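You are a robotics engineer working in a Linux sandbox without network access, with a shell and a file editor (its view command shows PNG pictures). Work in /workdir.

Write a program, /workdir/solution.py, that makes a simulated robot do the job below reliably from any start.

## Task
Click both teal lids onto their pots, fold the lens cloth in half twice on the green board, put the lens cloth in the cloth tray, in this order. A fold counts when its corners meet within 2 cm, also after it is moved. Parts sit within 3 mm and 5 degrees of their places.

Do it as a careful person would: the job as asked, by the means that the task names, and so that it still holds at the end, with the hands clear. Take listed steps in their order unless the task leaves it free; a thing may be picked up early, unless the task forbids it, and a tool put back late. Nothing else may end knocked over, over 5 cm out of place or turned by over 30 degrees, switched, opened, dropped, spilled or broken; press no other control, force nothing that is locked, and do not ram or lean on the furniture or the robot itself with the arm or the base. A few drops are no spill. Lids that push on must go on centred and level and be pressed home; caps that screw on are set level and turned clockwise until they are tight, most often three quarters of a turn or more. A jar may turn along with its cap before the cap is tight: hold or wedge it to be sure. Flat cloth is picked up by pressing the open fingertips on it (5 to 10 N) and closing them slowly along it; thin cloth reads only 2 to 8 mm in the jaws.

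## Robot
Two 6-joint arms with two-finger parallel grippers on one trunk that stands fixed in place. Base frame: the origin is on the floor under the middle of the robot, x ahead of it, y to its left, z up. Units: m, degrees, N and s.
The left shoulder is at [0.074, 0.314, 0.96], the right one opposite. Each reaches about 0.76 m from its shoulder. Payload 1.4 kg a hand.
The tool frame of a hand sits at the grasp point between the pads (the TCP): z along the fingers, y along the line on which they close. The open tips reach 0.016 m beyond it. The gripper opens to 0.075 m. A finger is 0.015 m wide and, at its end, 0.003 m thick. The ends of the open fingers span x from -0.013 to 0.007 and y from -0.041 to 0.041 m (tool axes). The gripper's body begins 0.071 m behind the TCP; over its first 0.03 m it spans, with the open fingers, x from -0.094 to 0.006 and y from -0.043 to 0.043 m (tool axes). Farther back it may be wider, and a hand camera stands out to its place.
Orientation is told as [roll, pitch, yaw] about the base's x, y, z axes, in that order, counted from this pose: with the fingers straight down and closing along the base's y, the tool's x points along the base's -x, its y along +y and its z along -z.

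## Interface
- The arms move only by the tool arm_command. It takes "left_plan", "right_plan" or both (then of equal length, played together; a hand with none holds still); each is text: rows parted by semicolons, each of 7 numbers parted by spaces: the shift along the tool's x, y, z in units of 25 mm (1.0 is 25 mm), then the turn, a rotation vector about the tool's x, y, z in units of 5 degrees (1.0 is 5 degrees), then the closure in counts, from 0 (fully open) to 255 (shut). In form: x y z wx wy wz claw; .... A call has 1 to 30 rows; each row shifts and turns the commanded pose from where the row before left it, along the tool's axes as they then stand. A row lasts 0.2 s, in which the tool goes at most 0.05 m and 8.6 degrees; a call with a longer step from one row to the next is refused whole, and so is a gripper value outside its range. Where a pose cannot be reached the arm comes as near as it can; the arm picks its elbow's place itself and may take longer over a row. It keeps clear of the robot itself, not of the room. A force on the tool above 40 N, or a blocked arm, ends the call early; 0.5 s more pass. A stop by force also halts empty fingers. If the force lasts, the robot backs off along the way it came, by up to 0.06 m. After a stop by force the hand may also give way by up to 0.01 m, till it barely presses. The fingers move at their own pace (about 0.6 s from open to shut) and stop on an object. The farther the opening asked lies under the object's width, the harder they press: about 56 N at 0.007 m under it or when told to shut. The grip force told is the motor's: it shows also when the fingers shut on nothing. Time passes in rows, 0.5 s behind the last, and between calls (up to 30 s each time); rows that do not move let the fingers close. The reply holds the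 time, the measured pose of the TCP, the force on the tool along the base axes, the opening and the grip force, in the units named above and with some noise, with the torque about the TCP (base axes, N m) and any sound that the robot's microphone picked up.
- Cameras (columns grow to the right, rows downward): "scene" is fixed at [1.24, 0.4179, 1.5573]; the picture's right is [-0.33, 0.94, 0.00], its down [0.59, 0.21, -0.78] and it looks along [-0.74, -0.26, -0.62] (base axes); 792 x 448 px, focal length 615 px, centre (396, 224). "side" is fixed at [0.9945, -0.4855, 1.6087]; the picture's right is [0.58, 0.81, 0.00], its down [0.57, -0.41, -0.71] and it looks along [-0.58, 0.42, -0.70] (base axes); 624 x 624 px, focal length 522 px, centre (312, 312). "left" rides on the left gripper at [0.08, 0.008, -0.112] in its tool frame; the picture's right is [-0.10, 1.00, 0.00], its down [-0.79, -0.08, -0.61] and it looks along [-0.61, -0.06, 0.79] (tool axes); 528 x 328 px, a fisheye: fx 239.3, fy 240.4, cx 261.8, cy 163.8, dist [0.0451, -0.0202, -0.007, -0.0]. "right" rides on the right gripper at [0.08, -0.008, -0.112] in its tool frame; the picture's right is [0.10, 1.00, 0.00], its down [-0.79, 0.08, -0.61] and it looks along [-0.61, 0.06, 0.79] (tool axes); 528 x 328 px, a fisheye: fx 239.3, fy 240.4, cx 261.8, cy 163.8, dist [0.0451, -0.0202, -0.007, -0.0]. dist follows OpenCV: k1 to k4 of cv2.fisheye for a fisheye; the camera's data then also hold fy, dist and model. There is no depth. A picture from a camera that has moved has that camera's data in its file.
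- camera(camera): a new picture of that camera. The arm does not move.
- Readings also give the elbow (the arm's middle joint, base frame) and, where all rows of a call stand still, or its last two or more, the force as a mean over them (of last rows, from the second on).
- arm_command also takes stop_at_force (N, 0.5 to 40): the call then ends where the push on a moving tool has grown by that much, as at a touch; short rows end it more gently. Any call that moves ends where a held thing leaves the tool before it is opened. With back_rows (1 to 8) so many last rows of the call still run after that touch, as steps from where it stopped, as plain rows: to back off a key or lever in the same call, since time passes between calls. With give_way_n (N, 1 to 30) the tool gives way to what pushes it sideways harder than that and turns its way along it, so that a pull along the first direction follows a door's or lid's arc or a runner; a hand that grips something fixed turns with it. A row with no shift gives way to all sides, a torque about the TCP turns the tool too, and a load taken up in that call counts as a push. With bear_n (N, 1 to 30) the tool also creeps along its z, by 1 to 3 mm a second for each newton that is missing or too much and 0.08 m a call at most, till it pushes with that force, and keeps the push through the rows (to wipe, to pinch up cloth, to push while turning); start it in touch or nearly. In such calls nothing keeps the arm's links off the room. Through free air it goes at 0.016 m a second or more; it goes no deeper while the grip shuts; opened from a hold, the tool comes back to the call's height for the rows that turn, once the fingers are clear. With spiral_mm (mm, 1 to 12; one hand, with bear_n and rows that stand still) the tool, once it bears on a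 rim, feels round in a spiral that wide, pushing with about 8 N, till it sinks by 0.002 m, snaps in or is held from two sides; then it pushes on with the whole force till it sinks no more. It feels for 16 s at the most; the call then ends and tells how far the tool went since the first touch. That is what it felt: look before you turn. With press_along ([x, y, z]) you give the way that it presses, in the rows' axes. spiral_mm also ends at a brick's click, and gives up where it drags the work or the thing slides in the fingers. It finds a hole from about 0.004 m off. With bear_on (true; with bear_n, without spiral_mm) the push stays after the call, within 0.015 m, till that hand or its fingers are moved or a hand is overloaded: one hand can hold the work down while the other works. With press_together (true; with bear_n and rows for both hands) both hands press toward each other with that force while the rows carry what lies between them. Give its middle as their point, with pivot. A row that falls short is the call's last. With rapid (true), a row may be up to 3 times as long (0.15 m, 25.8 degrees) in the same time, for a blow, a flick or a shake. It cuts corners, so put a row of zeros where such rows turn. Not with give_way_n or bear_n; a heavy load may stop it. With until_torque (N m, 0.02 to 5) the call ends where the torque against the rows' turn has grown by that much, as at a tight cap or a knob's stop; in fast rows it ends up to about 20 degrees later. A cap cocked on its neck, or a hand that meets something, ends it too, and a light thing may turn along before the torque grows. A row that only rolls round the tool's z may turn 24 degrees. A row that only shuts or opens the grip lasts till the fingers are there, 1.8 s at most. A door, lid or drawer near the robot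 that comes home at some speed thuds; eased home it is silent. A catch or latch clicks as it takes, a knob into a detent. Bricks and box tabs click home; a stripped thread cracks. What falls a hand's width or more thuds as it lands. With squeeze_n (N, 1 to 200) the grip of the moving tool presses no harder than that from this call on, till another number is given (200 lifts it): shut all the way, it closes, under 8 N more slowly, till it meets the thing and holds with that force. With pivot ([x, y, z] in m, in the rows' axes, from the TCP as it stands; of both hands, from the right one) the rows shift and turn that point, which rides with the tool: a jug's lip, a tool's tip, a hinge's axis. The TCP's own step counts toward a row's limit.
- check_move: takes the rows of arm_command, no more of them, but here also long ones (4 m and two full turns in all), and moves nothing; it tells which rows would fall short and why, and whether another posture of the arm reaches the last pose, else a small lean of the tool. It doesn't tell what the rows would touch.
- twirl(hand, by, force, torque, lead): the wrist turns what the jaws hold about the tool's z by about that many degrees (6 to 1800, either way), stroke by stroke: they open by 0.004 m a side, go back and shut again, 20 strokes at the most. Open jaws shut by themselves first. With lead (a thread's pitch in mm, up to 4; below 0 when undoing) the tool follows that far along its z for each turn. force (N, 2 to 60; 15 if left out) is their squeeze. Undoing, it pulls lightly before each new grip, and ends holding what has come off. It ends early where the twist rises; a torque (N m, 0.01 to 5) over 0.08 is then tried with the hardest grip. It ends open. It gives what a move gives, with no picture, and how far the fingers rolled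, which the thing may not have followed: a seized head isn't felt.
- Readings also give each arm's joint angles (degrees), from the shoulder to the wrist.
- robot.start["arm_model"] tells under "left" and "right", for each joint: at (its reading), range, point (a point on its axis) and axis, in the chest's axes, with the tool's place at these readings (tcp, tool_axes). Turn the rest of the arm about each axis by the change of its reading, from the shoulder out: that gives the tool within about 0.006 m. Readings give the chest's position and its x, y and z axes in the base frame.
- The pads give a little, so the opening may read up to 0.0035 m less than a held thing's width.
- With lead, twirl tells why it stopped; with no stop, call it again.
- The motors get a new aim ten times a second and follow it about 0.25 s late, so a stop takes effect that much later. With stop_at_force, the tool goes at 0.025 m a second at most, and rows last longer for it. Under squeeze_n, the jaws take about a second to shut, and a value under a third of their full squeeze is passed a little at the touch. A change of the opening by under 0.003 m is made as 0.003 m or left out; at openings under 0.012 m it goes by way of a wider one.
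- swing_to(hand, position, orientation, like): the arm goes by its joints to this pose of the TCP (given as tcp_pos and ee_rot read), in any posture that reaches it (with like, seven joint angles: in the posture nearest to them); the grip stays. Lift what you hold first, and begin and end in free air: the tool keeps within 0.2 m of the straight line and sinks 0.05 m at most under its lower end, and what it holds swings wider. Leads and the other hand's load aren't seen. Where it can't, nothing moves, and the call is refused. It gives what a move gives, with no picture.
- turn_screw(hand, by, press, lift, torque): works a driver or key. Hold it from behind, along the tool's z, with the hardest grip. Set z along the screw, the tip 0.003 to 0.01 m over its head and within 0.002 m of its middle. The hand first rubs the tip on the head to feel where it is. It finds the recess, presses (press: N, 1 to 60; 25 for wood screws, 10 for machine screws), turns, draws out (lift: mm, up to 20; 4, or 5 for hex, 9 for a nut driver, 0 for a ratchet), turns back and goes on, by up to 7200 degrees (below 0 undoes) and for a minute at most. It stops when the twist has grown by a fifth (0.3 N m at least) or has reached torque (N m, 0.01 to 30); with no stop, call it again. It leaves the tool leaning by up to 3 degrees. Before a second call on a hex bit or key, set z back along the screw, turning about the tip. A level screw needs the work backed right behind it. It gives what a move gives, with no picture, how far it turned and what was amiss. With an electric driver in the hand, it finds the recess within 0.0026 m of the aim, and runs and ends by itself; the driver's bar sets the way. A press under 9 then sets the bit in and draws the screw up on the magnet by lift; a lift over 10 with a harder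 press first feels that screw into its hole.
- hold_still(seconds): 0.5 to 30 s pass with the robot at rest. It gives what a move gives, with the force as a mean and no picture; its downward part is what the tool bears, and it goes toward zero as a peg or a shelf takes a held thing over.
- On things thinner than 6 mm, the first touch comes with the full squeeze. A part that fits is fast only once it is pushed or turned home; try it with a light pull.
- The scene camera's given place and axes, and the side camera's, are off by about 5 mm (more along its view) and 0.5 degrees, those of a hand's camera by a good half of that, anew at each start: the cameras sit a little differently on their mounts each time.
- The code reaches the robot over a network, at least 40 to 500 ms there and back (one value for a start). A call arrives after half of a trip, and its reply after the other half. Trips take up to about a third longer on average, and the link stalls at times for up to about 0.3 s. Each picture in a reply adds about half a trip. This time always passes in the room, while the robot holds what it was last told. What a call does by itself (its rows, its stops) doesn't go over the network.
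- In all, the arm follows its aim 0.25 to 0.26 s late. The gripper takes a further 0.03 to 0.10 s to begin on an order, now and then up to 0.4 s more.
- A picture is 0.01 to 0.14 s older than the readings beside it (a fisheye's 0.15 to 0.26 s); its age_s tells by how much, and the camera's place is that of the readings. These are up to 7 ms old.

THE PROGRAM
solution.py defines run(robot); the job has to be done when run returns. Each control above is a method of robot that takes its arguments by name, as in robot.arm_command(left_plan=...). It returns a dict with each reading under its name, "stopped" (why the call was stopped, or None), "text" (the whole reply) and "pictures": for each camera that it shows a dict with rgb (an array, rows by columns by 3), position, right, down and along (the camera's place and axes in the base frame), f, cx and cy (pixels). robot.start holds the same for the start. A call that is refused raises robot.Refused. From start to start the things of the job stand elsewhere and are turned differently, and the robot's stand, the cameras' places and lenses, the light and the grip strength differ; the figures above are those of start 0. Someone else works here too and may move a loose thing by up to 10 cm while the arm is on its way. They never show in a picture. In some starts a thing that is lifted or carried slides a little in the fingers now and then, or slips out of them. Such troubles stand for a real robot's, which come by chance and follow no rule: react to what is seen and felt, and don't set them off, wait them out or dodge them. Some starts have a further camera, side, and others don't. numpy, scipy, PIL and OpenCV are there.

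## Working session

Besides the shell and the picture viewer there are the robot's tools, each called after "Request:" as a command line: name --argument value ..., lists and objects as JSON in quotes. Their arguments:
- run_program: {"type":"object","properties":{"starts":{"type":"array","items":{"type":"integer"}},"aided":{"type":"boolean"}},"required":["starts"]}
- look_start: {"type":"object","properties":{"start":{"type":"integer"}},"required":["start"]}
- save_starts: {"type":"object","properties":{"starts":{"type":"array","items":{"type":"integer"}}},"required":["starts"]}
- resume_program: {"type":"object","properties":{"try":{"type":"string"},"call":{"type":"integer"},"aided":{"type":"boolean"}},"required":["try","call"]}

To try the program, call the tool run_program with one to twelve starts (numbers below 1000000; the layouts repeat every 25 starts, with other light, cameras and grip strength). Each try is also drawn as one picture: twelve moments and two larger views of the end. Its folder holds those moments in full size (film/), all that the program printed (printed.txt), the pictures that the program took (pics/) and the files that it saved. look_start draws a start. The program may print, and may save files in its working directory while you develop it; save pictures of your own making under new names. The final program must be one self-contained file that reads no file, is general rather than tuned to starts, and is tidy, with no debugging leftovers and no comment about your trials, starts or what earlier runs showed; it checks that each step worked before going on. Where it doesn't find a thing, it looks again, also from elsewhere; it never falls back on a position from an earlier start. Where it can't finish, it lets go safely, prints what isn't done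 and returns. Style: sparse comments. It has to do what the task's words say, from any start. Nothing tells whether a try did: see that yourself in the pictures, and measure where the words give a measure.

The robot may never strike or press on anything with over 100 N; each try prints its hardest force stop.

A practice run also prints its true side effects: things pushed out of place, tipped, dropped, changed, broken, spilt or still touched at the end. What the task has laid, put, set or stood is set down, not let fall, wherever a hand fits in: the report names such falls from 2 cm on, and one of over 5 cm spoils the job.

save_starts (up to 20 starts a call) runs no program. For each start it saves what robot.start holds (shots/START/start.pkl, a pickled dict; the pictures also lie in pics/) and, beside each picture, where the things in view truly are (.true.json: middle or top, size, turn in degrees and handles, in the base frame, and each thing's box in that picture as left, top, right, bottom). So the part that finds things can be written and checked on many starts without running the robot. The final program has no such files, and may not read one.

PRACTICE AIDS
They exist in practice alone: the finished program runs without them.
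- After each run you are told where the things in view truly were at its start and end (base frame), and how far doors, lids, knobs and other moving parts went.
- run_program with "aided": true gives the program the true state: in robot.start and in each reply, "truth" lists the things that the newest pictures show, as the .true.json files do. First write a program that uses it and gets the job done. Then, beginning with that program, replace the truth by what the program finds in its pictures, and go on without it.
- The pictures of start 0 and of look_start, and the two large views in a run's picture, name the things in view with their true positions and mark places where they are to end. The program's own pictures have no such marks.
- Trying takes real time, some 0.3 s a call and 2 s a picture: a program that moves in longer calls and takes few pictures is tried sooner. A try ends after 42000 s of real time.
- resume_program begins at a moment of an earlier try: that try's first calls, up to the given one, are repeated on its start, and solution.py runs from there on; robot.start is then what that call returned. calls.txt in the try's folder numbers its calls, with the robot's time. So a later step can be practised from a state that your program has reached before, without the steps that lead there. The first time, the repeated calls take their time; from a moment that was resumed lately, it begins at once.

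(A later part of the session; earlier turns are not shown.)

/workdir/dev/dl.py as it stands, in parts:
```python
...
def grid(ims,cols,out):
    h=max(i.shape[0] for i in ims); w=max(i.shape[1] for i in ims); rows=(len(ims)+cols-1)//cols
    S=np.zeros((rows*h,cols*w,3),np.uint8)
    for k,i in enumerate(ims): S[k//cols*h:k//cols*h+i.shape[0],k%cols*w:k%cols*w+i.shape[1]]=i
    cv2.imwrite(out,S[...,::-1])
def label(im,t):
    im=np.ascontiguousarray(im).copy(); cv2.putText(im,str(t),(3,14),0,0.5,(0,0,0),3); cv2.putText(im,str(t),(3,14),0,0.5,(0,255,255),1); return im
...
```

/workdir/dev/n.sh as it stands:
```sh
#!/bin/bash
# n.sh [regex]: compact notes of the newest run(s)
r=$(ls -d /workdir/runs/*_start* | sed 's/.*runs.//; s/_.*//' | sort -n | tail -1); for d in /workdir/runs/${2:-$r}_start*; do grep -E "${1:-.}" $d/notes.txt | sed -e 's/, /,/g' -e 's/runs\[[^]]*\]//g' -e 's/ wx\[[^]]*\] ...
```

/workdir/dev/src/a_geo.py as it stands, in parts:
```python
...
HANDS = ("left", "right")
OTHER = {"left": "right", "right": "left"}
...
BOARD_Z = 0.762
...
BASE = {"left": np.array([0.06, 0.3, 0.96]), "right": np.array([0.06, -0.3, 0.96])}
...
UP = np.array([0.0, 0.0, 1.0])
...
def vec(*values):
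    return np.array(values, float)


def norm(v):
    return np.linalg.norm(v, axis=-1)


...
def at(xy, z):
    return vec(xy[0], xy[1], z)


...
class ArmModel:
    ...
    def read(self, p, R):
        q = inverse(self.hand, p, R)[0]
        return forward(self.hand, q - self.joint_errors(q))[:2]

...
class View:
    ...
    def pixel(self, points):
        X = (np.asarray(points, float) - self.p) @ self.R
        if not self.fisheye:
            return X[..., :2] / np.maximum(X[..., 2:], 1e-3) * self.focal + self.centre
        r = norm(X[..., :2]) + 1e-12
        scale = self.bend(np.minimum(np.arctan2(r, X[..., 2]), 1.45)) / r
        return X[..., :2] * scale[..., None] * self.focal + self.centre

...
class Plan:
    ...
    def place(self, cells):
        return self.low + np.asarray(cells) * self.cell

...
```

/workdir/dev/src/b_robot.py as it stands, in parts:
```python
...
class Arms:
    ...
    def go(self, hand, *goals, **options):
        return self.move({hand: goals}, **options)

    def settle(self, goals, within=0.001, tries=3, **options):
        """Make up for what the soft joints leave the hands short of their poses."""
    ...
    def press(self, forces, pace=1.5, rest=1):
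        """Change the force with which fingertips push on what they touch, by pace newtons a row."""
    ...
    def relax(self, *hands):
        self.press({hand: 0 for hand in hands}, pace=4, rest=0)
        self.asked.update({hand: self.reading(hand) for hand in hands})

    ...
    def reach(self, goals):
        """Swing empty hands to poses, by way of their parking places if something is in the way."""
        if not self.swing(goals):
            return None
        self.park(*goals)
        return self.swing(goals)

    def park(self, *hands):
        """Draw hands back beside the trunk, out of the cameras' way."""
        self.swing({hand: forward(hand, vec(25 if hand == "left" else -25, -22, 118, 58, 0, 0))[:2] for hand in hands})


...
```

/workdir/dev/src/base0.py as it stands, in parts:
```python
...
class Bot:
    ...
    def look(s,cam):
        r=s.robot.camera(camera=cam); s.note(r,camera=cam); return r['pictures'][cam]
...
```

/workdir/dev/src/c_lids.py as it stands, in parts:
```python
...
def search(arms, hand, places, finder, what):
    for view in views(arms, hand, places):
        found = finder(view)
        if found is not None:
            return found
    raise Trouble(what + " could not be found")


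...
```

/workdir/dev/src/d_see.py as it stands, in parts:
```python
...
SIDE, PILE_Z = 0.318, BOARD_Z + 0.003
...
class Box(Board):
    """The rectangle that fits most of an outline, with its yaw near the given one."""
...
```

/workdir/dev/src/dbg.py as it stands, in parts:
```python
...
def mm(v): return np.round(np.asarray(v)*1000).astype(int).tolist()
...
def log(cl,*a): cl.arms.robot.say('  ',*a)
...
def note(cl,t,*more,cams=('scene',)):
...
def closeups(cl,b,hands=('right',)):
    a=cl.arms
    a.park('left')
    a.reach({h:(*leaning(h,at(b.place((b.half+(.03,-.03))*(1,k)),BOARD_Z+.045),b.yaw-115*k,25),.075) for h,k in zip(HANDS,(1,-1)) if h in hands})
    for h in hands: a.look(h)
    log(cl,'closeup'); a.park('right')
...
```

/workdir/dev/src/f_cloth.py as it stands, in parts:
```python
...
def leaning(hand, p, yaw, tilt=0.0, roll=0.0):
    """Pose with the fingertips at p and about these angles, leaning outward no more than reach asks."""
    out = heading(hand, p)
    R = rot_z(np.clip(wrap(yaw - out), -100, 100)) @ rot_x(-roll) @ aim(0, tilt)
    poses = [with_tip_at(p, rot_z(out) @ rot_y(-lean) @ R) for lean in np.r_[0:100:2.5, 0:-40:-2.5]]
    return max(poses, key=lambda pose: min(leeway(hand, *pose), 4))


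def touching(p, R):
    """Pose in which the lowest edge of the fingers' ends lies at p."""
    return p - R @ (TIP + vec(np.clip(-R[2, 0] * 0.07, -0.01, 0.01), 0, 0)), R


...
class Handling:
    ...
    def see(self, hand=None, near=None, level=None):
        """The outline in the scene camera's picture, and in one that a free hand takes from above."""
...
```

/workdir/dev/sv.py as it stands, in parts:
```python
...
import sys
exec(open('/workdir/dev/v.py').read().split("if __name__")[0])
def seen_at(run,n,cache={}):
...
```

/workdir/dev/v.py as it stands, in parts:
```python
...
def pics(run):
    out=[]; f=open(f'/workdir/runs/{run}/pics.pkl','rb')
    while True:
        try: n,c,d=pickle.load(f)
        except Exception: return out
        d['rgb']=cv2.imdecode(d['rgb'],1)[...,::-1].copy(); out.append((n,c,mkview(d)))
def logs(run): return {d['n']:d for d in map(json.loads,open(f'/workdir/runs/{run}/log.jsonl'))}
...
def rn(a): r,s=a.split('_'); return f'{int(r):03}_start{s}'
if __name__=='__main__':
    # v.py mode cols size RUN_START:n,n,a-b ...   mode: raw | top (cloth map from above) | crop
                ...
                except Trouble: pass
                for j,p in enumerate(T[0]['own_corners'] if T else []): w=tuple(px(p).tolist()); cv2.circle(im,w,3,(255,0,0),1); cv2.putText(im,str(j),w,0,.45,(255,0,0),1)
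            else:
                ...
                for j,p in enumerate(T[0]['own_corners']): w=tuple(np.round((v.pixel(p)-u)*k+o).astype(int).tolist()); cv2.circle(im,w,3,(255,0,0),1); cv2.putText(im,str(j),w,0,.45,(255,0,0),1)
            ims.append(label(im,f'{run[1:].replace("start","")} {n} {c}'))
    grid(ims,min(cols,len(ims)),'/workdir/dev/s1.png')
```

Request:
run_program --starts '[1,5,6,7,8,9,10,12,13,14,22,23]' --aided true

```text
start 1: the program ran to its end; ended at 672 s after 376 calls; force stops 0; side effects: none; picture: runs/179_start1/film.png
truly, at the start (base frame, m): lens pad holder middle [0.57, 0.207, 0.774], turned -174.0 degrees; teal lid middle [0.435, 0.271, 0.756], turned -92.0 degrees; teal lid middle [0.438, 0.196, 0.756], turned -101.0 degrees; lens cloth middle [0.444, -0.437, 0.768], its own corners [[0.548, -0.41, 0.761], [0.513, -0.496, 0.751], [0.434, -0.479, 0.784], [0.344, -0.369, 0.751]], 29% lying open; green board top [0.519, -0.055, 0.762], turned -92.0 degrees; cloth tray top [0.485, 0.452, 0.754], turned -93.0 degrees; green board middle [0.519, -0.055, 0.756], turned -92.0 degrees; cloth tray middle [0.485, 0.452, 0.76], turned -93.0 degrees
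truly, at the end (base frame, m): lens pad holder middle [0.568, 0.207, 0.774], turned -174.0 degrees; teal lid middle [0.608, 0.212, 0.797], turned -67.0 degrees; teal lid middle [0.528, 0.203, 0.797], turned -97.0 degrees; lens cloth middle [0.43, 0.056, 0.765], its own corners [[0.504, -0.012, 0.763], [0.509, -0.011, 0.781], [0.512, -0.015, 0.769], [0.508, -0.009, 0.763]], 26% lying open; green board top [0.519, -0.055, 0.762], turned -92.0 degrees; cloth tray top [0.485, 0.452, 0.754], turned -93.0 degrees; cloth tray middle [0.485, 0.452, 0.76], turned -93.0 degrees; antistatic bag middle [0.38, -0.66, 0.761], turned -100.0 degrees; antistatic bag middle [0.55, -0.635, 0.77], turned -78.0 degrees; relay middle [0.649, -0.396, 0.765], turned -82.0 degrees; terminal block middle [0.657, -0.438, 0.76], turned -82.0 degrees
Beginning the cloth anew: the cloth did not spread flat.
Beginning the cloth anew: out of reach in row 15 (row 15: the arm would meet the other arm; short by 0.028 m and 3.0 degrees).

start 5: the program ran to its end; ended at 598 s after 385 calls; force stops 0; side effects: none; picture: runs/179_start5/film.png
truly, at the start (base frame, m): lens pad holder middle [0.48, 0.22, 0.774], turned -97.0 degrees; teal lid middle [0.392, 0.256, 0.756], turned -82.0 degrees; teal lid middle [0.376, 0.174, 0.756], turned -92.0 degrees; lens cloth middle [0.427, -0.42, 0.769], its own corners [[0.541, -0.418, 0.751], [0.458, -0.487, 0.752], [0.46, -0.465, 0.792], [0.368, -0.289, 0.751]], 26% lying open; green board top [0.454, -0.082, 0.762], turned -85.0 degrees; cloth tray top [0.419, 0.457, 0.754], turned -72.0 degrees; green board middle [0.454, -0.082, 0.756], turned -85.0 degrees; cloth tray middle [0.419, 0.457, 0.76], turned -72.0 degrees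; memory chip middle [0.604, 0.594, 0.757], turned -90.0 degrees; relay middle [0.599, -0.396, 0.765], turned -82.0 degrees; microchip middle [0.604, 0.646, 0.757], turned -90.0 degrees
truly, at the end (base frame, m): lens pad holder middle [0.48, 0.22, 0.774], turned -97.0 degrees; teal lid middle [0.485, 0.26, 0.797], turned -80.0 degrees; teal lid middle [0.475, 0.181, 0.797], turned -87.0 degrees; lens cloth middle [0.395, 0.025, 0.765], its own corners [[0.476, -0.037, 0.763], [0.464, -0.019, 0.77], [0.479, -0.037, 0.771], [0.483, -0.033, 0.765]], 26% lying open; green board top [0.454, -0.082, 0.762], turned -85.0 degrees; cloth tray top [0.419, 0.457, 0.754], turned -72.0 degrees; cloth tray middle [0.419, 0.457, 0.76], turned -72.0 degrees; antistatic bag middle [0.33, -0.66, 0.761], turned -100.0 degrees; relay middle [0.599, -0.396, 0.765], turned -82.0 degrees; antistatic bag middle [0.5, -0.635, 0.77], turned -78.0 degrees; terminal block middle [0.607, -0.438, 0.76], turned -82.0 degrees; capacitor middle [0.614, -0.479, 0.77], turned -82.0 degrees; open parts tray middle [0.625, -0.435, 0.767], turned -82.0 degrees; relay middle [0.635, -0.391, 0.765], turned -82.0 degrees; terminal block middle [0.639, -0.433, 0.76], turned -82.0 degrees; green board middle [0.454, -0.082, 0.756], turned -85.0 degrees
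Beginning the cloth anew: the cloth did not spread flat.
Beginning the cloth anew: out of reach in row 14 (row 14: the arm would meet the other arm; short by 0.021 m and 2.0 degrees).

start 6: the program ran to its end; ended at 763 s after 523 calls; force stops 0; side effects: none; picture: runs/179_start6/film.png
truly, at the start (base frame, m): lens pad holder middle [0.564, 0.164, 0.774], turned -130.0 degrees; teal lid middle [0.439, 0.204, 0.756], turned -101.0 degrees; teal lid middle [0.42, 0.111, 0.756], turned -92.0 degrees; lens cloth middle [0.485, -0.4, 0.779], its own corners [[0.571, -0.355, 0.751], [0.537, -0.451, 0.751], [0.508, -0.426, 0.8], [0.421, -0.329, 0.751]], 22% lying open; green board top [0.501, -0.119, 0.762], turned -89.0 degrees; cloth tray top [0.449, 0.39, 0.754], turned -85.0 degrees; green board middle [0.501, -0.119, 0.756], turned -89.0 degrees; cloth tray middle [0.449, 0.39, 0.76], turned -85.0 degrees; relay middle [0.649, -0.446, 0.765], turned -82.0 degrees
truly, at the end (base frame, m): lens pad holder middle [0.562, 0.165, 0.774], turned -129.0 degrees; teal lid middle [0.537, 0.134, 0.797], turned -101.0 degrees; teal lid middle [0.588, 0.196, 0.797], turned -83.0 degrees; lens cloth middle [0.454, 0.406, 0.757], its own corners [[0.528, 0.334, 0.755], [0.526, 0.335, 0.759], [0.528, 0.329, 0.759], [0.53, 0.334, 0.756]], 27% lying open; green board top [0.501, -0.119, 0.762], turned -89.0 degrees; cloth tray top [0.449, 0.39, 0.754], turned -85.0 degrees; cloth tray middle [0.449, 0.39, 0.76], turned -85.0 degrees; antistatic bag middle [0.38, -0.71, 0.761], turned -100.0 degrees; green board middle [0.501, -0.119, 0.756], turned -89.0 degrees; relay middle [0.649, -0.446, 0.765], turned -82.0 degrees
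Beginning the cloth anew: the first fold is off the middle.
Beginning the cloth anew: again.

start 7: the program ran to its end; ended at 499 s after 336 calls; force stops 0; side effects: none; picture: runs/179_start7/film.png
truly, at the start (base frame, m): lens pad holder middle [0.591, 0.16, 0.774], turned -89.0 degrees; teal lid middle [0.484, 0.226, 0.756], turned -87.0 degrees; teal lid middle [0.505, 0.114, 0.756], turned -105.0 degrees; lens cloth middle [0.495, -0.408, 0.77], its own corners [[0.592, -0.36, 0.753], [0.571, -0.466, 0.751], [0.52, -0.526, 0.751], [0.403, -0.349, 0.751]], 31% lying open; green board top [0.566, -0.145, 0.762], turned -93.0 degrees; cloth tray top [0.532, 0.411, 0.754], turned -98.0 degrees; green board middle [0.566, -0.145, 0.756], turned -93.0 degrees; cloth tray middle [0.532, 0.411, 0.76], turned -98.0 degrees
truly, at the end (base frame, m): lens pad holder middle [0.588, 0.161, 0.774], turned -89.0 degrees; teal lid middle [0.588, 0.201, 0.797], turned -89.0 degrees; teal lid middle [0.589, 0.121, 0.797], turned -101.0 degrees; lens cloth middle [0.538, 0.42, 0.757], its own corners [[0.59, 0.327, 0.76], [0.59, 0.331, 0.76], [0.595, 0.33, 0.755], [0.594, 0.33, 0.756]], 26% lying open; green board top [0.565, -0.146, 0.762], turned -93.0 degrees; cloth tray top [0.532, 0.411, 0.754], turned -98.0 degrees; cloth tray middle [0.532, 0.411, 0.76], turned -98.0 degrees; antistatic bag middle [0.43, -0.71, 0.761], turned -100.0 degrees
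Beginning the cloth anew: again.

start 8: the program ran to its end; ended at 683 s after 458 calls; force stops 0; side effects: none; picture: runs/179_start8/film.png
truly, at the start (base frame, m): lens pad holder middle [0.548, 0.194, 0.774], turned -89.0 degrees; teal lid middle [0.439, 0.269, 0.756], turned -108.0 degrees; teal lid middle [0.451, 0.156, 0.756], turned -110.0 degrees; lens cloth middle [0.478, -0.4, 0.774], its own corners [[0.576, -0.399, 0.757], [0.509, -0.465, 0.751], [0.507, -0.44, 0.76], [0.416, -0.283, 0.751]], 27% lying open; green board top [0.514, -0.088, 0.762], turned -92.0 degrees; cloth tray top [0.478, 0.444, 0.754], turned -87.0 degrees; cloth tray middle [0.478, 0.444, 0.76], turned -87.0 degrees; green board middle [0.514, -0.088, 0.756], turned -92.0 degrees
truly, at the end (base frame, m): lens pad holder middle [0.547, 0.194, 0.774], turned -90.0 degrees; teal lid middle [0.547, 0.234, 0.797], turned -106.0 degrees; teal lid middle [0.547, 0.154, 0.797], turned -166.0 degrees; lens cloth middle [0.425, -0.055, 0.764], its own corners [[0.504, 0.106, 0.768], [0.493, 0.086, 0.774], [0.47, -0.218, 0.763], [0.505, -0.205, 0.763]], 52% lying open; green board top [0.514, -0.088, 0.762], turned -92.0 degrees; cloth tray top [0.478, 0.444, 0.754], turned -87.0 degrees; cloth tray middle [0.478, 0.444, 0.76], turned -87.0 degrees; antistatic bag middle [0.38, -0.66, 0.761], turned -100.0 degrees; antistatic bag middle [0.55, -0.635, 0.77], turned -78.0 degrees; relay middle [0.649, -0.396, 0.765], turned -82.0 degrees
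Beginning the cloth anew: stopped in row 6 (left hand): the held thing left the tool; the commanded pose is now the measured one.
Beginning the cloth anew: the cloth did not spread flat.
Beginning the cloth anew: the first fold is uneven.

start 9: the program ran to its end; ended at 687 s after 426 calls; force stops 0; side effects: none; picture: runs/179_start9/film.png
truly, at the start (base frame, m): lens pad holder middle [0.547, 0.153, 0.774], turned -90.0 degrees; teal lid middle [0.418, 0.221, 0.756], turned -73.0 degrees; teal lid middle [0.462, 0.141, 0.756], turned -77.0 degrees; lens cloth middle [0.473, -0.387, 0.771], its own corners [[0.576, -0.346, 0.756], [0.539, -0.44, 0.752], [0.475, -0.41, 0.798], [0.385, -0.319, 0.751]], 27% lying open; green board top [0.524, -0.128, 0.762], turned -91.0 degrees; cloth tray top [0.479, 0.432, 0.754], turned -90.0 degrees; cloth tray middle [0.479, 0.432, 0.76], turned -90.0 degrees; green board middle [0.524, -0.128, 0.756], turned -91.0 degrees
truly, at the end (base frame, m): lens pad holder middle [0.546, 0.153, 0.774], turned -91.0 degrees; teal lid middle [0.547, 0.193, 0.797], turned -69.0 degrees; teal lid middle [0.546, 0.113, 0.797], turned -77.0 degrees; lens cloth middle [0.426, -0.082, 0.764], its own corners [[0.472, 0.082, 0.757], [0.505, -0.23, 0.767], [0.506, -0.244, 0.768], [0.501, 0.071, 0.76]], 51% lying open; green board top [0.524, -0.128, 0.762], turned -91.0 degrees; cloth tray top [0.479, 0.432, 0.754], turned -90.0 degrees; cloth tray middle [0.479, 0.432, 0.76], turned -90.0 degrees; antistatic bag middle [0.38, -0.71, 0.761], turned -100.0 degrees; green board middle [0.524, -0.128, 0.756], turned -91.0 degrees; relay middle [0.649, -0.446, 0.765], turned -82.0 degrees
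Beginning the cloth anew: out of reach in row 1 (row 1: the arm would meet the other arm; short by 0.036 m and 4.0 degrees).
Beginning the cloth anew: the first fold is uneven.

start 10: the program ran to its end; ended at 756 s after 509 calls; force stops 0; side effects: none; picture: runs/179_start10/film.png
truly, at the start (base frame, m): lens pad holder middle [0.533, 0.321, 0.774], turned -93.0 degrees; teal lid middle [0.433, 0.363, 0.756], turned -96.0 degrees; teal lid middle [0.431, 0.28, 0.756], turned -88.0 degrees; lens cloth middle [0.483, -0.276, 0.771], its own corners [[0.595, -0.248, 0.755], [0.543, -0.323, 0.751], [0.503, -0.309, 0.784], [0.399, -0.207, 0.751]], 24% lying open; green board top [0.5, 0.039, 0.762], turned -93.0 degrees; cloth tray top [0.473, 0.544, 0.754], turned -93.0 degrees; green board middle [0.5, 0.039, 0.756], turned -93.0 degrees; cloth tray middle [0.473, 0.544, 0.76], turned -93.0 degrees
truly, at the end (base frame, m): lens pad holder middle [0.532, 0.321, 0.774], turned -93.0 degrees; teal lid middle [0.53, 0.281, 0.797], turned -108.0 degrees; teal lid middle [0.534, 0.361, 0.797], turned -63.0 degrees; lens cloth middle [0.482, 0.552, 0.757], its own corners [[0.55, 0.471, 0.756], [0.537, 0.485, 0.77], [0.547, 0.471, 0.763], [0.551, 0.47, 0.757]], 26% lying open; green board top [0.5, 0.039, 0.762], turned -93.0 degrees; cloth tray top [0.473, 0.544, 0.754], turned -93.0 degrees; antistatic bag middle [0.38, -0.56, 0.761], turned -100.0 degrees; cloth tray middle [0.473, 0.544, 0.76], turned -93.0 degrees; grey instrument box middle [0.215, -0.725, 0.845], turned -86.0 degrees; antistatic bag middle [0.55, -0.535, 0.77], turned -78.0 degrees; stubby power driver middle [0.493, -0.675, 0.772], turned -28.0 degrees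; capacitor middle [0.664, -0.379, 0.77], turned -82.0 degrees; relay middle [0.649, -0.296, 0.765], turned -82.0 degrees; terminal block middle [0.657, -0.338, 0.76], turned -82.0 degrees
Beginning the cloth anew: the first fold is off the middle.
Beginning the cloth anew: the folded cloth is not square.

start 12: the program ran to its end; ended at 579 s after 338 calls; force stops 0; side effects: none; picture: runs/179_start12/film.png
truly, at the start (base frame, m): lens pad holder middle [0.552, 0.231, 0.774], turned -78.0 degrees; teal lid middle [0.455, 0.271, 0.756], turned -86.0 degrees; teal lid middle [0.425, 0.176, 0.756], turned -93.0 degrees; lens cloth middle [0.48, -0.369, 0.771], its own corners [[0.58, -0.324, 0.772], [0.554, -0.421, 0.751], [0.51, -0.39, 0.765], [0.357, -0.313, 0.753]], 27% lying open; green board top [0.511, -0.067, 0.762], turned -97.0 degrees; cloth tray top [0.45, 0.444, 0.754], turned -92.0 degrees; cloth tray middle [0.45, 0.444, 0.76], turned -92.0 degrees; green board middle [0.511, -0.067, 0.756], turned -97.0 degrees
truly, at the end (base frame, m): lens pad holder middle [0.551, 0.233, 0.774], turned -78.0 degrees; teal lid middle [0.543, 0.272, 0.797], turned -82.0 degrees; teal lid middle [0.559, 0.194, 0.797], turned -69.0 degrees; lens cloth middle [0.36, -0.032, 0.767], its own corners [[0.316, -0.198, 0.768], [0.341, -0.187, 0.785], [0.453, 0.067, 0.763], [0.463, 0.038, 0.772]], 36% lying open; green board top [0.511, -0.067, 0.762], turned -97.0 degrees; cloth tray top [0.45, 0.444, 0.754], turned -92.0 degrees; cloth tray middle [0.45, 0.444, 0.76], turned -92.0 degrees; antistatic bag middle [0.38, -0.66, 0.761], turned -100.0 degrees; antistatic bag middle [0.55, -0.635, 0.77], turned -78.0 degrees; relay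 middle [0.649, -0.396, 0.765], turned -82.0 degrees
Beginning the cloth anew: out of reach in row 15 (row 15: the arm would meet the other arm; short by 0.016 m and 2.0 degrees).
Beginning the cloth anew: no further corner is in reach.

start 13: the program ran to its end; ended at 624 s after 386 calls; force stops 0; side effects: none; picture: runs/179_start13/film.png
truly, at the start (base frame, m): lens pad holder middle [0.567, 0.143, 0.774], turned -164.0 degrees; teal lid middle [0.437, 0.227, 0.756], turned -71.0 degrees; teal lid middle [0.419, 0.128, 0.756], turned -97.0 degrees; lens cloth middle [0.481, -0.441, 0.768], its own corners [[0.567, -0.403, 0.752], [0.531, -0.49, 0.751], [0.526, -0.483, 0.77], [0.37, -0.373, 0.751]], 27% lying open; green board top [0.518, -0.159, 0.762], turned -94.0 degrees; cloth tray top [0.495, 0.399, 0.754], turned -86.0 degrees; green board middle [0.518, -0.159, 0.756], turned -94.0 degrees; cloth tray middle [0.495, 0.399, 0.76], turned -86.0 degrees; relay middle [0.649, -0.446, 0.765], turned -82.0 degrees
truly, at the end (base frame, m): lens pad holder middle [0.566, 0.143, 0.774], turned -164.0 degrees; teal lid middle [0.605, 0.154, 0.797], turned -76.0 degrees; teal lid middle [0.528, 0.132, 0.797], turned -92.0 degrees; lens cloth middle [0.411, -0.035, 0.764], its own corners [[0.484, -0.114, 0.763], [0.482, -0.107, 0.772], [0.48, -0.114, 0.771], [0.487, -0.11, 0.763]], 27% lying open; green board top [0.518, -0.159, 0.762], turned -94.0 degrees; cloth tray top [0.495, 0.399, 0.754], turned -86.0 degrees; cloth tray middle [0.495, 0.399, 0.76], turned -86.0 degrees; antistatic bag middle [0.38, -0.71, 0.761], turned -100.0 degrees; green board middle [0.518, -0.159, 0.756], turned -94.0 degrees; relay middle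 [0.649, -0.446, 0.765], turned -82.0 degrees; terminal block middle [0.657, -0.488, 0.76], turned -82.0 degrees
Beginning the cloth anew: the cloth is not where it was.
Beginning the cloth anew: out of reach in row 1 (row 1: the arm would meet the other arm; short by 0.037 m and 4.0 degrees).

start 14: the program ran to its end; ended at 545 s after 357 calls; force stops 0; side effects: none; picture: runs/179_start14/film.png
truly, at the start (base frame, m): lens pad holder middle [0.504, 0.243, 0.774], turned -92.0 degrees; teal lid middle [0.428, 0.288, 0.756], turned -83.0 degrees; teal lid middle [0.39, 0.185, 0.756], turned -72.0 degrees; lens cloth middle [0.413, -0.36, 0.775], its own corners [[0.491, -0.296, 0.751], [0.473, -0.401, 0.751], [0.45, -0.374, 0.796], [0.296, -0.306, 0.751]], 27% lying open; green board top [0.469, -0.078, 0.762], turned -86.0 degrees; cloth tray top [0.445, 0.468, 0.754], turned -93.0 degrees; cloth tray middle [0.445, 0.468, 0.76], turned -93.0 degrees; green board middle [0.469, -0.078, 0.756], turned -86.0 degrees; memory chip middle [0.604, 0.594, 0.757], turned -90.0 degrees
truly, at the end (base frame, m): lens pad holder middle [0.497, 0.244, 0.774], turned -92.0 degrees; teal lid middle [0.499, 0.284, 0.797], turned -80.0 degrees; teal lid middle [0.496, 0.204, 0.797], turned -63.0 degrees; lens cloth middle [0.452, 0.481, 0.757], its own corners [[0.519, 0.395, 0.757], [0.51, 0.414, 0.758], [0.513, 0.401, 0.755], [0.514, 0.396, 0.755]], 26% lying open; green board top [0.469, -0.078, 0.762], turned -86.0 degrees; cloth tray top [0.445, 0.468, 0.754], turned -93.0 degrees; cloth tray middle [0.445, 0.468, 0.76], turned -93.0 degrees; antistatic bag middle [0.33, -0.66, 0.761], turned -100.0 degrees; antistatic bag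 middle [0.5, -0.635, 0.77], turned -78.0 degrees; relay middle [0.599, -0.396, 0.765], turned -82.0 degrees; terminal block middle [0.607, -0.438, 0.76], turned -82.0 degrees; capacitor middle [0.614, -0.479, 0.77], turned -82.0 degrees; open parts tray middle [0.625, -0.435, 0.767], turned -82.0 degrees; relay middle [0.635, -0.391, 0.765], turned -82.0 degrees; terminal block middle [0.639, -0.433, 0.76], turned -82.0 degrees; capacitor middle [0.647, -0.474, 0.77], turned -82.0 degrees
Beginning the cloth anew: again.

start 22: the program ran to its end; ended at 814 s after 498 calls; force stops 0; side effects: none; picture: runs/179_start22/film.png
truly, at the start (base frame, m): lens pad holder middle [0.568, 0.178, 0.774], turned 111.0 degrees; teal lid middle [0.454, 0.222, 0.756], turned -84.0 degrees; teal lid middle [0.419, 0.134, 0.756], turned -104.0 degrees; lens cloth middle [0.471, -0.47, 0.767], its own corners [[0.572, -0.431, 0.763], [0.558, -0.523, 0.751], [0.478, -0.501, 0.797], [0.393, -0.409, 0.751]], 27% lying open; green board top [0.494, -0.142, 0.762], turned -89.0 degrees; cloth tray top [0.468, 0.408, 0.754], turned -86.0 degrees; green board middle [0.494, -0.142, 0.756], turned -89.0 degrees; cloth tray middle [0.468, 0.408, 0.76], turned -86.0 degrees
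truly, at the end (base frame, m): lens pad holder middle [0.567, 0.179, 0.774], turned 111.0 degrees; teal lid middle [0.552, 0.216, 0.797], turned -87.0 degrees; teal lid middle [0.581, 0.142, 0.797], turned -96.0 degrees; lens cloth middle [0.442, -0.034, 0.766], its own corners [[0.522, -0.097, 0.764], [0.518, -0.093, 0.763], [0.532, -0.096, 0.775], [0.529, -0.096, 0.775]], 27% lying open; green board top [0.494, -0.143, 0.762], turned -89.0 degrees; cloth tray top [0.468, 0.408, 0.754], turned -86.0 degrees; cloth tray middle [0.468, 0.408, 0.76], turned -86.0 degrees; antistatic bag middle [0.38, -0.71, 0.761], turned -100.0 degrees; green board middle [0.494, -0.143, 0.756], turned -89.0 degrees; relay middle [0.649, -0.446, 0.765], turned -82.0 degrees
Beginning the cloth anew: the cloth was drawn out of shape.
Beginning the cloth anew: out of reach in row 1 (row 1: the arm would meet the other arm; short by 0.042 m and 4.0 degrees).

start 23: the program ran to its end; ended at 481 s after 293 calls; force stops 0; side effects: none; picture: runs/179_start23/film.png
truly, at the start (base frame, m): lens pad holder middle [0.493, 0.167, 0.774], turned -91.0 degrees; teal lid middle [0.407, 0.211, 0.756], turned -84.0 degrees; teal lid middle [0.38, 0.118, 0.756], turned -95.0 degrees; lens cloth middle [0.415, -0.444, 0.767], its own corners [[0.524, -0.422, 0.752], [0.455, -0.5, 0.752], [0.433, -0.473, 0.78], [0.354, -0.338, 0.751]], 28% lying open; green board top [0.446, -0.136, 0.762], turned -90.0 degrees; cloth tray top [0.4, 0.384, 0.754], turned -89.0 degrees; cloth tray middle [0.4, 0.384, 0.76], turned -89.0 degrees; green board middle [0.446, -0.136, 0.756], turned -90.0 degrees; memory chip middle [0.604, 0.544, 0.757], turned -90.0 degrees;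 microchip middle [0.604, 0.596, 0.757], turned -90.0 degrees; chip tray middle [0.62, 0.57, 0.753], turned -90.0 degrees; memory chip middle [0.636, 0.57, 0.757], turned -90.0 degrees
truly, at the end (base frame, m): lens pad holder middle [0.491, 0.168, 0.774], turned -91.0 degrees; teal lid middle [0.491, 0.128, 0.797], turned -92.0 degrees; teal lid middle [0.492, 0.208, 0.797], turned -78.0 degrees; lens cloth middle [0.4, -0.026, 0.766], its own corners [[0.478, -0.095, 0.776], [0.475, -0.087, 0.779], [0.479, -0.094, 0.763], [0.48, -0.093, 0.764]], 26% lying open; green board top [0.446, -0.136, 0.762], turned -90.0 degrees; cloth tray top [0.4, 0.384, 0.754], turned -89.0 degrees; cloth tray middle [0.4, 0.384, 0.76], turned -89.0 degrees; green board middle [0.446, -0.136, 0.756], turned -90.0 degrees; relay middle [0.599, -0.446, 0.765], turned -82.0 degrees; antistatic bag middle [0.33, -0.71, 0.761], turned -100.0 degrees; terminal block middle [0.607, -0.488, 0.76], turned -82.0 degrees; relay middle [0.635, -0.441, 0.765], turned -82.0 degrees; capacitor middle [0.614, -0.529, 0.77], turned -82.0 degrees; open parts tray middle [0.625, -0.485, 0.767], turned -82.0 degrees; antistatic bag middle [0.5, -0.685, 0.77], turned -78.0 degrees; terminal block middle [0.639, -0.483, 0.76], turned -82.0 degrees
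Beginning the cloth anew: out of reach in row 1 (row 1: the arm would meet the other arm; short by 0.048 m and 6.0 degrees).
```

```bash
cd /workdir/dev; python3 st.py - 179
```

```text
   1 lids@84 pTp s391 F^mp s280 F X[152]did not spread flat| pTp s385 F^mmp s272 Fpp s290 l l H7[304] H5[321] Q19[368] X[372]out of reach in row 15| t t662
   5 lids@70 pTp s395 F^mp s277 F X[150]did not spread flat| mmmpTp s362 F^p s255 Fpp s277 l l H17[314] H17[331] Q24[377] X[381]out of reach in row 14| t t589
   6 lids@92 pTp s384 F^mp s266 Fpmp s278 l l X[218]the first fold is off | pTp s390 F^mp s227 Fpp s275 l l H3[351] H3[368] H14[394] Q19[439] Q13[456] Q13[468] TT6[500]| TT6[517]| X[519]again| t t758
   7 lids@72 pTp s347 F^mp s246 Fpp s275 l l H6[187] H5[204] Q15[251] Q14[268] Q14[280] TT8[313]| TT8[330]| X[332]again| t t494
   8 lids@78 pTp s385 F^pp s259 Fpp s285 X[187]stopped in row 6 (left| pTp s319 F^mp s250 F X[294]did not spread flat| pTTp s383 F^mp s263 Fmpp s286 l l H37[453] X[454]the first fold is unev| t t674
   9 lids@91 pTp s388 F^p s247 Fmpp s278 l l H27[201] H27[218] Q43[264] X[276]out of reach in row 1 | mpTTp s391 F^p s265 Fpp s266 l l H31[421] X[422]the first fold is unev| t t677
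  10 lids@82 mpTp s323 F^mp s272 Fmpp s359 l l l X[222]the first fold is off | mpTmpp s393 F^p s275 Fpp s284 l l H15[383] H15[400] Q25[446] Q24[463] Q24[475] TT24[504]| X[505]the folded cloth is no| t t748
  12 lids@113 pTp s393 F^p s258 Fpp s283 l l H9[203] H5[220] Q21[266] X[270]out of reach in row 15| pTp s278 F X[332]no further corner is i| t t560
  13 lids@76 pTp s327 F^pp s301 F X[160]is not where it was| mpTp s388 F^mp s257 Fpp s273 l l H5[306] H4[323] Q12[370] X[382]out of reach in row 1 | t t612
  14 lids@84 pTTp s389 F^mp s264 Fpp s289 l l H22[210] H21[227] Q18[273] Q17[292] Q17[304] TT18[334]| TT21[351]| X[353]again| t t540
  22 lids@105 pTp s391 F^p s262 Fpp s283 l l H2[202] H2[219] X[253]was drawn out of shape| pTTpp s388 F^mp s266 Fpp s259 l l H17[418] H18[435] Q19[482] X[494]out of reach in row 1 | t t802
  23 lids@78 mmpTp s388 F^mp s277 Fpp s284 l l H5[213] H6[230] Q18[277] X[289]out of reach in row 1 | t t469
```

```bash
cd /workdir/dev; cat > fo.py <<'E'
import sys,glob,re
for a in sys.argv[2:]:
  for f in sorted(glob.glob(f'/workdir/runs/{a}_start*/notes.txt'),key=lambda f:int(f.split('start')[1].split('/')[0])):
    s=f.split('start')[1].split('/')[0]; o=None
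    for l in list(open(f))+['[0] t0 SLIP']:
        l=l.replace(', ',','); w=l.split(); k=w[2] if len(w)>2 else ''; g=lambda p:(re.search(p,l) or ['',''])[1]
        if k=='sides': o=[s+':'+w[0][1:-1]]; one=[str([p[0] for p in eval(w[3])]) if len(w)>3 else '']; two=[]; h=0; last=[]
        elif o is None: continue
        elif k=='pinch': one.append(w[3]+w[7].replace('.0','')+('' if float(w[-1])>.0005 else 'm'))
        elif k=='stretch': one.append('s'+str(eval(w[3])[-1]))
        elif k=='layed': last=[g(r' (D\[.*?\])'),g(r'STAG (\S+)')]
        elif k=='half':
            one+=last+[w[0],g(r'(box\[.*?\])'),g(r'(rag\d+)'),g(r'STAG (\S+)')]*(h<2); last=[]; h+=1; two=two if h>2 else ['j'+g(r'jut (\S+)')]
        elif k=='faces': two.append('w'+str(round(float(w[-1])*1e4)))
        elif k=='laid' and 'roll' in l: two.append('r'+g(r'reach (\S+)')+'/'+g(r'roll (\S+)'))
        elif k in('quarter','tray'):
            if two.count('q')!=2 or k=='tray': two+=['\n   ',k[0].upper()+g(r'GAP (\d+)')+w[0],g(r'(wx\[.*?\])'),g(r'(wy\[.*?\])'),g(r'(rag\d+)'),g(r'rel(\S+)')]
            two.append('q')
        elif k=='SLIP': print(*o,*[x.replace(', ',',') for x in (one+last if sys.argv[1]=='1' else two) if x!='q']); o=None
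E
python3 fo.py 1 179; python3 fo.py 2 179
```

```text
1:274 [158,-161] l0 r0 s290 D[145,147] [[0,6,-5],[-1,2,0]] [304] box[157,320] rag2 [[0,6,-5],[-1,2,0]] [321] box[157,321] rag2 [[2,4,-3],[0,3,-1]]
5:287 [158,-162] l0 r0 s277 D[138,144] [[-14,-10,-2],[2,2,0]] [314] box[155,318] rag3 [[-14,-10,-2],[2,1,0]] [331] box[155,319] rag3 [[-13,-11,0],[-2,3,-1]]
6:184 [159,-147] l0 r0m r0 s278 D[142,153] [[0,15,-7],[35,19,-7]]
6:324 [160,-162] l2.5 r0 s275 D[145,144] [[-1,3,-1],[-1,5,0]] [351] box[161,318] rag2 [[0,0,-1],[0,3,-1]] [368] box[161,318] rag2 [[1,-1,0],[0,3,-1]]
7:159 [161,-149] l15 r0 s275 D[147,143] [[1,0,-1],[5,1,0]] [187] box[157,319] rag3 [[1,0,-1],[6,1,0]] [204] box[157,319] rag3 [[0,0,-1],[5,2,0]]
8:172 [155,-160] l0 r0 s285
8:416 [155,-171] l0m r0 l0 s286 D[135,147] [[-9,-22,6],[-35,-15,0]] [453] box[163,326] rag7 [[-10,-20,6],[-35,-14,0]]
9:164 [160,-155] l2.5m r0 l2.5 s278 D[132,138] [[-22,1,3],[-1,6,-10]] [201] box[158,316] rag3 [[-27,1,3],[-1,4,-7]] [218] box[158,316] rag2 [[-27,0,2],[-1,3,-4]]
9:393 [155,-158] l7.5 r0 s266 D[132,145] [[27,-7,3],[2,-6,0]] [421] box[156,320] rag5 [[29,-11,3],[1,-14,1]]
10:179 [158,-157] l0m r0 l0 s359 D[0,139] [[-169,124,21],[-22,104,-2]]
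10:356 [156,-158] l0 r0 s284 D[145,145] [[-10,-12,-2],[0,0,-1]] [383] box[158,320] rag2 [[-10,-12,-2],[0,0,-1]] [400] box[158,320] rag2 [[-10,-12,-1],[2,0,0]]
12:174 [161,-158] l0 r0 s283 D[143,143] [[5,-5,1],[-1,4,-8]] [203] box[160,319] rag2 [[5,-5,-1],[-1,4,-8]] [220] box[160,320] rag1 [[3,-4,0],[0,3,-4]]
13:280 [159,-159] l15 r0 s273 D[142,144] [[0,5,-2],[-1,2,-5]] [306] box[158,322] rag2 [[0,5,-2],[0,1,-5]] [323] box[159,322] rag1 [[0,4,-1],[0,1,-4]]
14:180 [161,-156] l0 r0 s289 D[140,133] [[-11,-19,-2],[2,7,-5]] [210] box[162,320] rag2 [[-11,-19,-2],[1,7,-4]] [227] box[162,320] rag2 [[-12,-18,0],[1,8,-3]]
22:172 [157,-160] l0 r0 s283 D[144,145] [[0,5,-2],[-2,3,0]] [202] box[162,312] rag2 [[0,1,-2],[-1,2,0]] [219] box[162,312] rag2 [[1,-1,-1],[-1,2,0]]
22:389 [154,-159] l10 r0 s259 D[144,145] [[-1,17,4],[4,11,-15]] [418] box[159,317] rag2 [[2,15,-2],[5,8,-15]] [435] box[159,316] rag2 [[2,10,-3],[6,8,-15]]
23:185 [160,-154] l0 r0 s284 D[148,145] [[1,-1,-1],[2,5,0]] [213] box[161,322] rag2 [[1,-1,-1],[2,5,0]] [230] box[161,322] rag2 [[0,0,-1],[2,6,0]]
1:274 j13 w21 r142/-25 
    Q19[368] wx[162,162] wy[151,154] rag4 [[4,-3,0],[1,1,12],[-4,0,-6],[0,3,-6]]
5:287 j13 w20 r142/-22 
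    Q24[377] wx[161,158] wy[161,160] rag3 [[3,-6,4],[-10,13,3],[0,-6,-4],[7,-2,-2]]
6:184
6:324 j17 w78 w21 r141/-18 
    Q19[439] wx[160,160] wy[162,160] rag2 [[2,-8,-4],[-5,0,13],[1,4,-5],[3,5,-5]] 
    Q13[456] wx[159,159] wy[162,159] rag2 [[1,-8,-1],[-2,-1,6],[0,4,-2],[2,5,-2]] w36 
    T6[500] wx[152,156] wy[158,158] rag3 [[0,-3,2],[-2,2,2],[0,1,-2],[2,0,-1]] 
    T6[517] wx[152,154] wy[159,158] rag3 [[0,-4,2],[-2,2,2],[0,1,-2],[2,1,-1]]
7:159 j11 w20 r150/-2 
    Q15[251] wx[157,154] wy[152,150] rag2 [[-2,-8,1],[-4,-4,3],[4,6,-2],[2,6,-1]] 
    Q14[268] wx[156,154] wy[154,152] rag3 [[-2,-7,1],[-2,-4,2],[3,5,-2],[1,5,-1]] w38 
    T8[313] wx[153,150] wy[159,157] rag4 [[-2,-3,2],[-3,1,3],[2,1,-3],[2,1,-2]] 
    T8[330] wx[162,160] wy[158,157] rag3 [[-2,-3,2],[-2,1,2],[3,1,-3],[2,1,-2]]
8:172
8:416 j14
9:164 j17 w30 r139/-7 
    Q43[264] wx[162,175] wy[153,146] rag5 [[17,-11,7],[-15,17,7],[-1,0,-7],[0,-7,-7]]
9:393 j24
10:179
10:356 j11 w21 r145/-25 
    Q25[446] wx[160,160] wy[159,161] rag3 [[-2,-3,3],[-9,9,9],[5,-3,-7],[5,-3,-5]] 
    Q24[463] wx[160,156] wy[159,159] rag1 [[-1,-3,3],[-10,9,9],[6,-2,-6],[6,-3,-5]] w24 
    T24[504] wx[162,128] wy[152,84] rag30 [[1,-3,2],[-10,10,9],[4,-3,-6],[5,-4,-5]]
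12:174 j13 w20 r145/-25 
    Q21[266] wx[159,160] wy[161,159] rag1 [[-1,-7,1],[-4,7,12],[0,-1,-7],[4,1,-6]]
13:280 j16 w23 r138/-15 
    Q12[370] wx[159,164] wy[161,158] rag3 [[-3,-3,4],[-2,4,5],[1,-3,-4],[4,2,-4]]
14:180 j13 w19 r146/-18 
    Q18[273] wx[162,170] wy[162,160] rag5 [[7,-8,0],[0,8,1],[-6,2,-1],[-1,-2,-1]] 
    Q17[292] wx[160,169] wy[163,160] rag4 [[6,-7,0],[4,5,1],[-8,3,-1],[-2,-1,-1]] w34 
    T18[334] wx[167,169] wy[153,157] rag5 [[4,-6,1],[-1,11,2],[-2,-1,-2],[-1,-5,-1]] 
    T21[351] wx[168,173] wy[154,157] rag4 [[5,-7,1],[-3,13,2],[-1,0,-1],[0,-5,-1]]
22:172 j14 w18
22:389 j13 w29 r131/-5 
    Q19[482] wx[163,170] wy[162,161] rag3 [[4,-1,6],[7,-1,6],[-7,3,-6],[-3,-1,-5]]
23:185 j16 w18 r148/-12 
    Q18[277] wx[161,161] wy[162,160] rag1 [[0,-3,6],[-3,5,9],[1,-2,-8],[2,-1,-7]]
```

```bash
cd /workdir/dev; C=40 ./n.sh 'closeup' 179 | tr '\n' ' '; cat > z.py <<'E'
# z.py cols size mm RUN_START:n:corner[,..]  zoom on a true corner (index in order of cl.order given by notes)
import sys,re
exec(open('/workdir/dev/v.py').read().split("if __name__")[0])
cols,S,W=int(sys.argv[1]),int(sys.argv[2]),float(sys.argv[3])/1000; ims=[]
for a in sys.argv[4:]:
    run,ns,k=a.split(':'); run=rn(run); L=logs(run); P=pics(run); want=[]
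    for t in ns.split(','):
        cam=t.lstrip('0123456789-'); t=t[:len(t)-len(cam)]; Q=[p for p in P if p[1].startswith(cam)]
        if '-' in t: lo,hi=map(int,t.split('-')); want+=[p for p in Q if lo<=p[0]<=hi]
        else: want.append([p for p in Q if p[0]<=int(t)][-1])
    O=[(int(m[1]),eval(m[2])) for m in re.finditer(r'\[(\d+)\].*order(\[.*?\])',open(f'/workdir/runs/{run}/notes.txt').read())]
    for n,c,v in want:
        o=[x for x in O if x[0]<=n+25][-1][1]; T=[t for t in L[n]['truth'] if t['name']=='lens cloth'][0]['own_corners']; T=[T[i] for i in o]
        cc=np.array(T[int(k)]); u=v.pixel(cc); g=S/(W*v.focal[0]/norm(cc-v.p)); m=vec(S/2,S/2)
        im=cv2.warpAffine(v.rgb,np.c_[g*np.eye(2),m-g*u],(S,S),flags=cv2.INTER_CUBIC)
        for j,p in enumerate(T): w=tuple(np.round((v.pixel(p)-u)*g+m).astype(int).tolist()); cv2.circle(im,w,2,(255,0,0),1); cv2.putText(im,str(j),w,0,.4,(255,0,0),1)
        ims.append(label(im,f'{run[1:].replace("start","")} {n} {c}'))
grid(ims,min(cols,len(ims)),'/workdir/dev/s1.png')
E
python3 z.py 6 250 130 179_5:287l,377l:1 179_10:356l,446l,468r:1 179_14:180l,273l,297r:1 179_8:416l:1 179_9:164l,264l:1 179_1:274l,368l:1 179_13:280l,370l:1 179_23:185l,277l:1 179_12:174l,266l:1 179_6:324l,461r:1 179_7:159l,273r:1 179_22:172l:1
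```

```text
[467] closeup [296] closeup [460] closeup [272] closeup 
```

View /workdir/dev/s1.png

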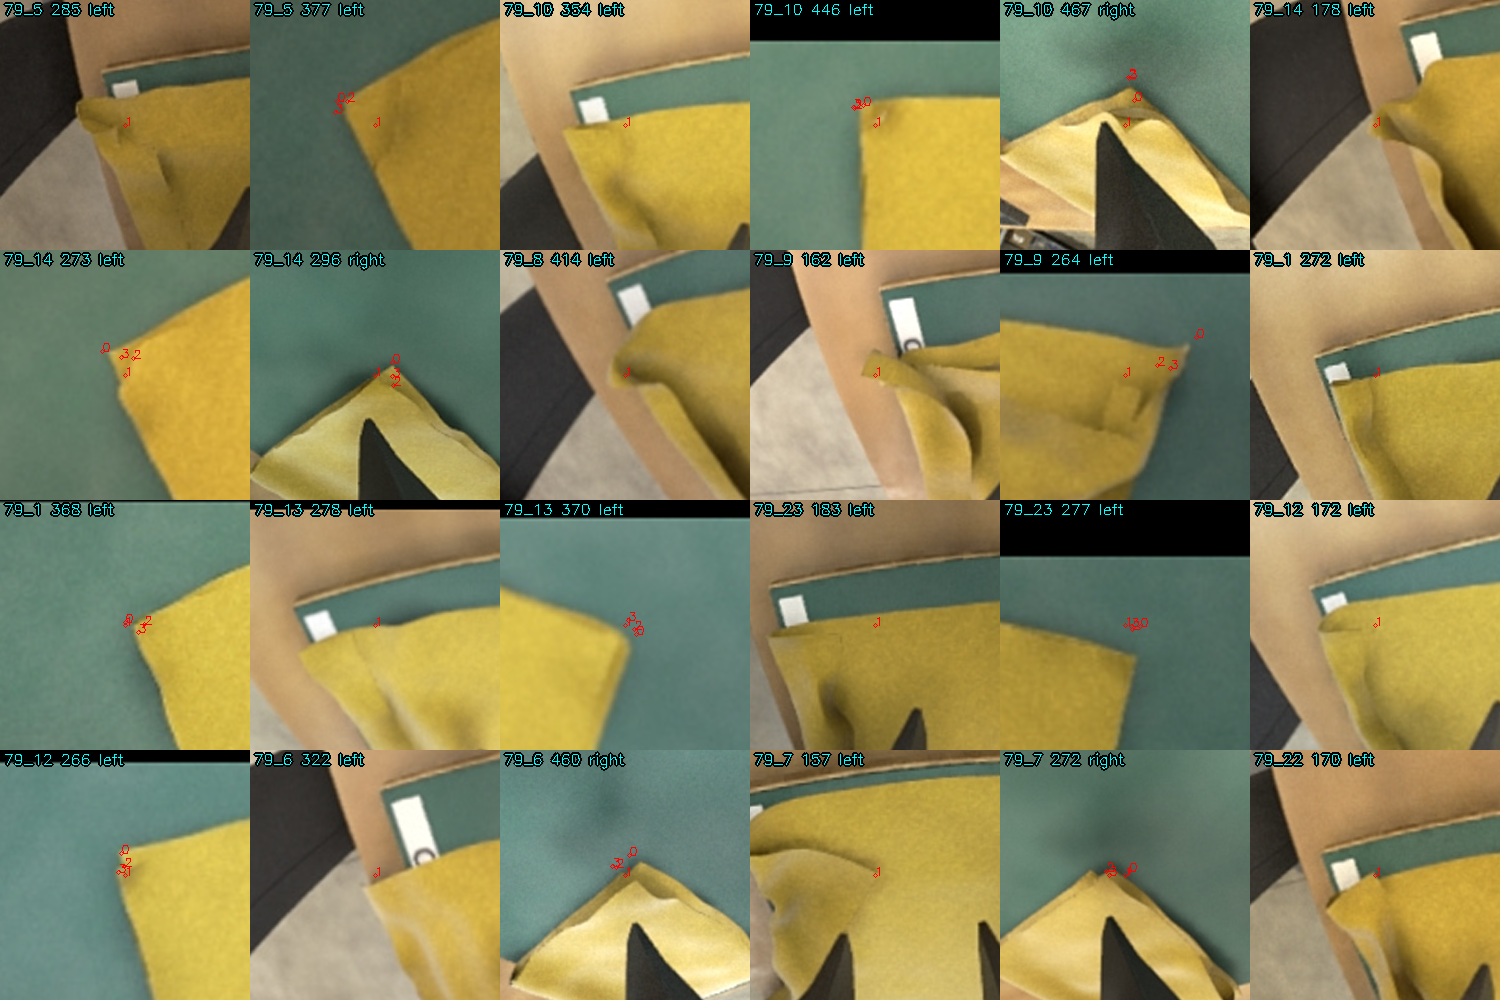

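```bash
cd /workdir/dev; W=.4 python3 v.py top 4 330 179_10:500-504 179_7:326-330; cat > src/g_p.py <<'E'

def gap(cl,t): cl.arms.look('scene'); note(cl,'hang',t,cams=())
def ptest(cl,lifts,hand=None,first=.045):
    a=cl.arms; B=cl.board
    box=Box(cl.see('left',level=PILE_Z).rim,B.yaw); gap(cl,'before')
    hand=hand or min(HANDS,key=lambda h:norm(box.place(box.half*(1,-1))-BASE[h][:2])); a.park(OTHER[hand])
    def pose(d,z):
        p=at(box.place((box.half-d)*(1,-1)),BOARD_Z+z); return (*touching(p,leaning(hand,p,box.yaw+45)[1]),0.004)
    def pat(d):
        a.go(hand,pose(d,.04),pose(d,.004),step=.015); a.settle({hand:pose(d,.003)},.002,1); a.press({hand:-3*UP}); z=(a.pose(hand)[0]-pose(d,0)[0])[2]; a.relax(hand); return z
    a.reach({hand:pose(first,.1)}); z=pat(first); log(cl,hand,'z',mm(z))
    for up in lifts:
        a.go(hand,pose(first,z+.02),pose(first,z+up),step=.012); a.settle({hand:pose(first,z+up)},.0007,2); o=a.pose(hand)[0]-pose(first,z)[0]
        a.go(hand,pose(-.003,z+up),step=.008); e=a.pose(hand)[0]-pose(-.003,z)[0]; a.go(hand,pose(-.01,.04),step=.012); gap(cl,f'stroke{up} {mm(o)} {mm(e)}')
    for d in (.022,.011): z=pat(d); a.go(hand,pose(d,.04),step=.015); gap(cl,f'pat{d} z{mm(z)}')
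    a.park(hand); closeups(cl,box)
E
./x 'reheld(cl); guarded(lambda:ptest(cl,(.006,.004,.002)))' g_p.py
```

```text
built
```

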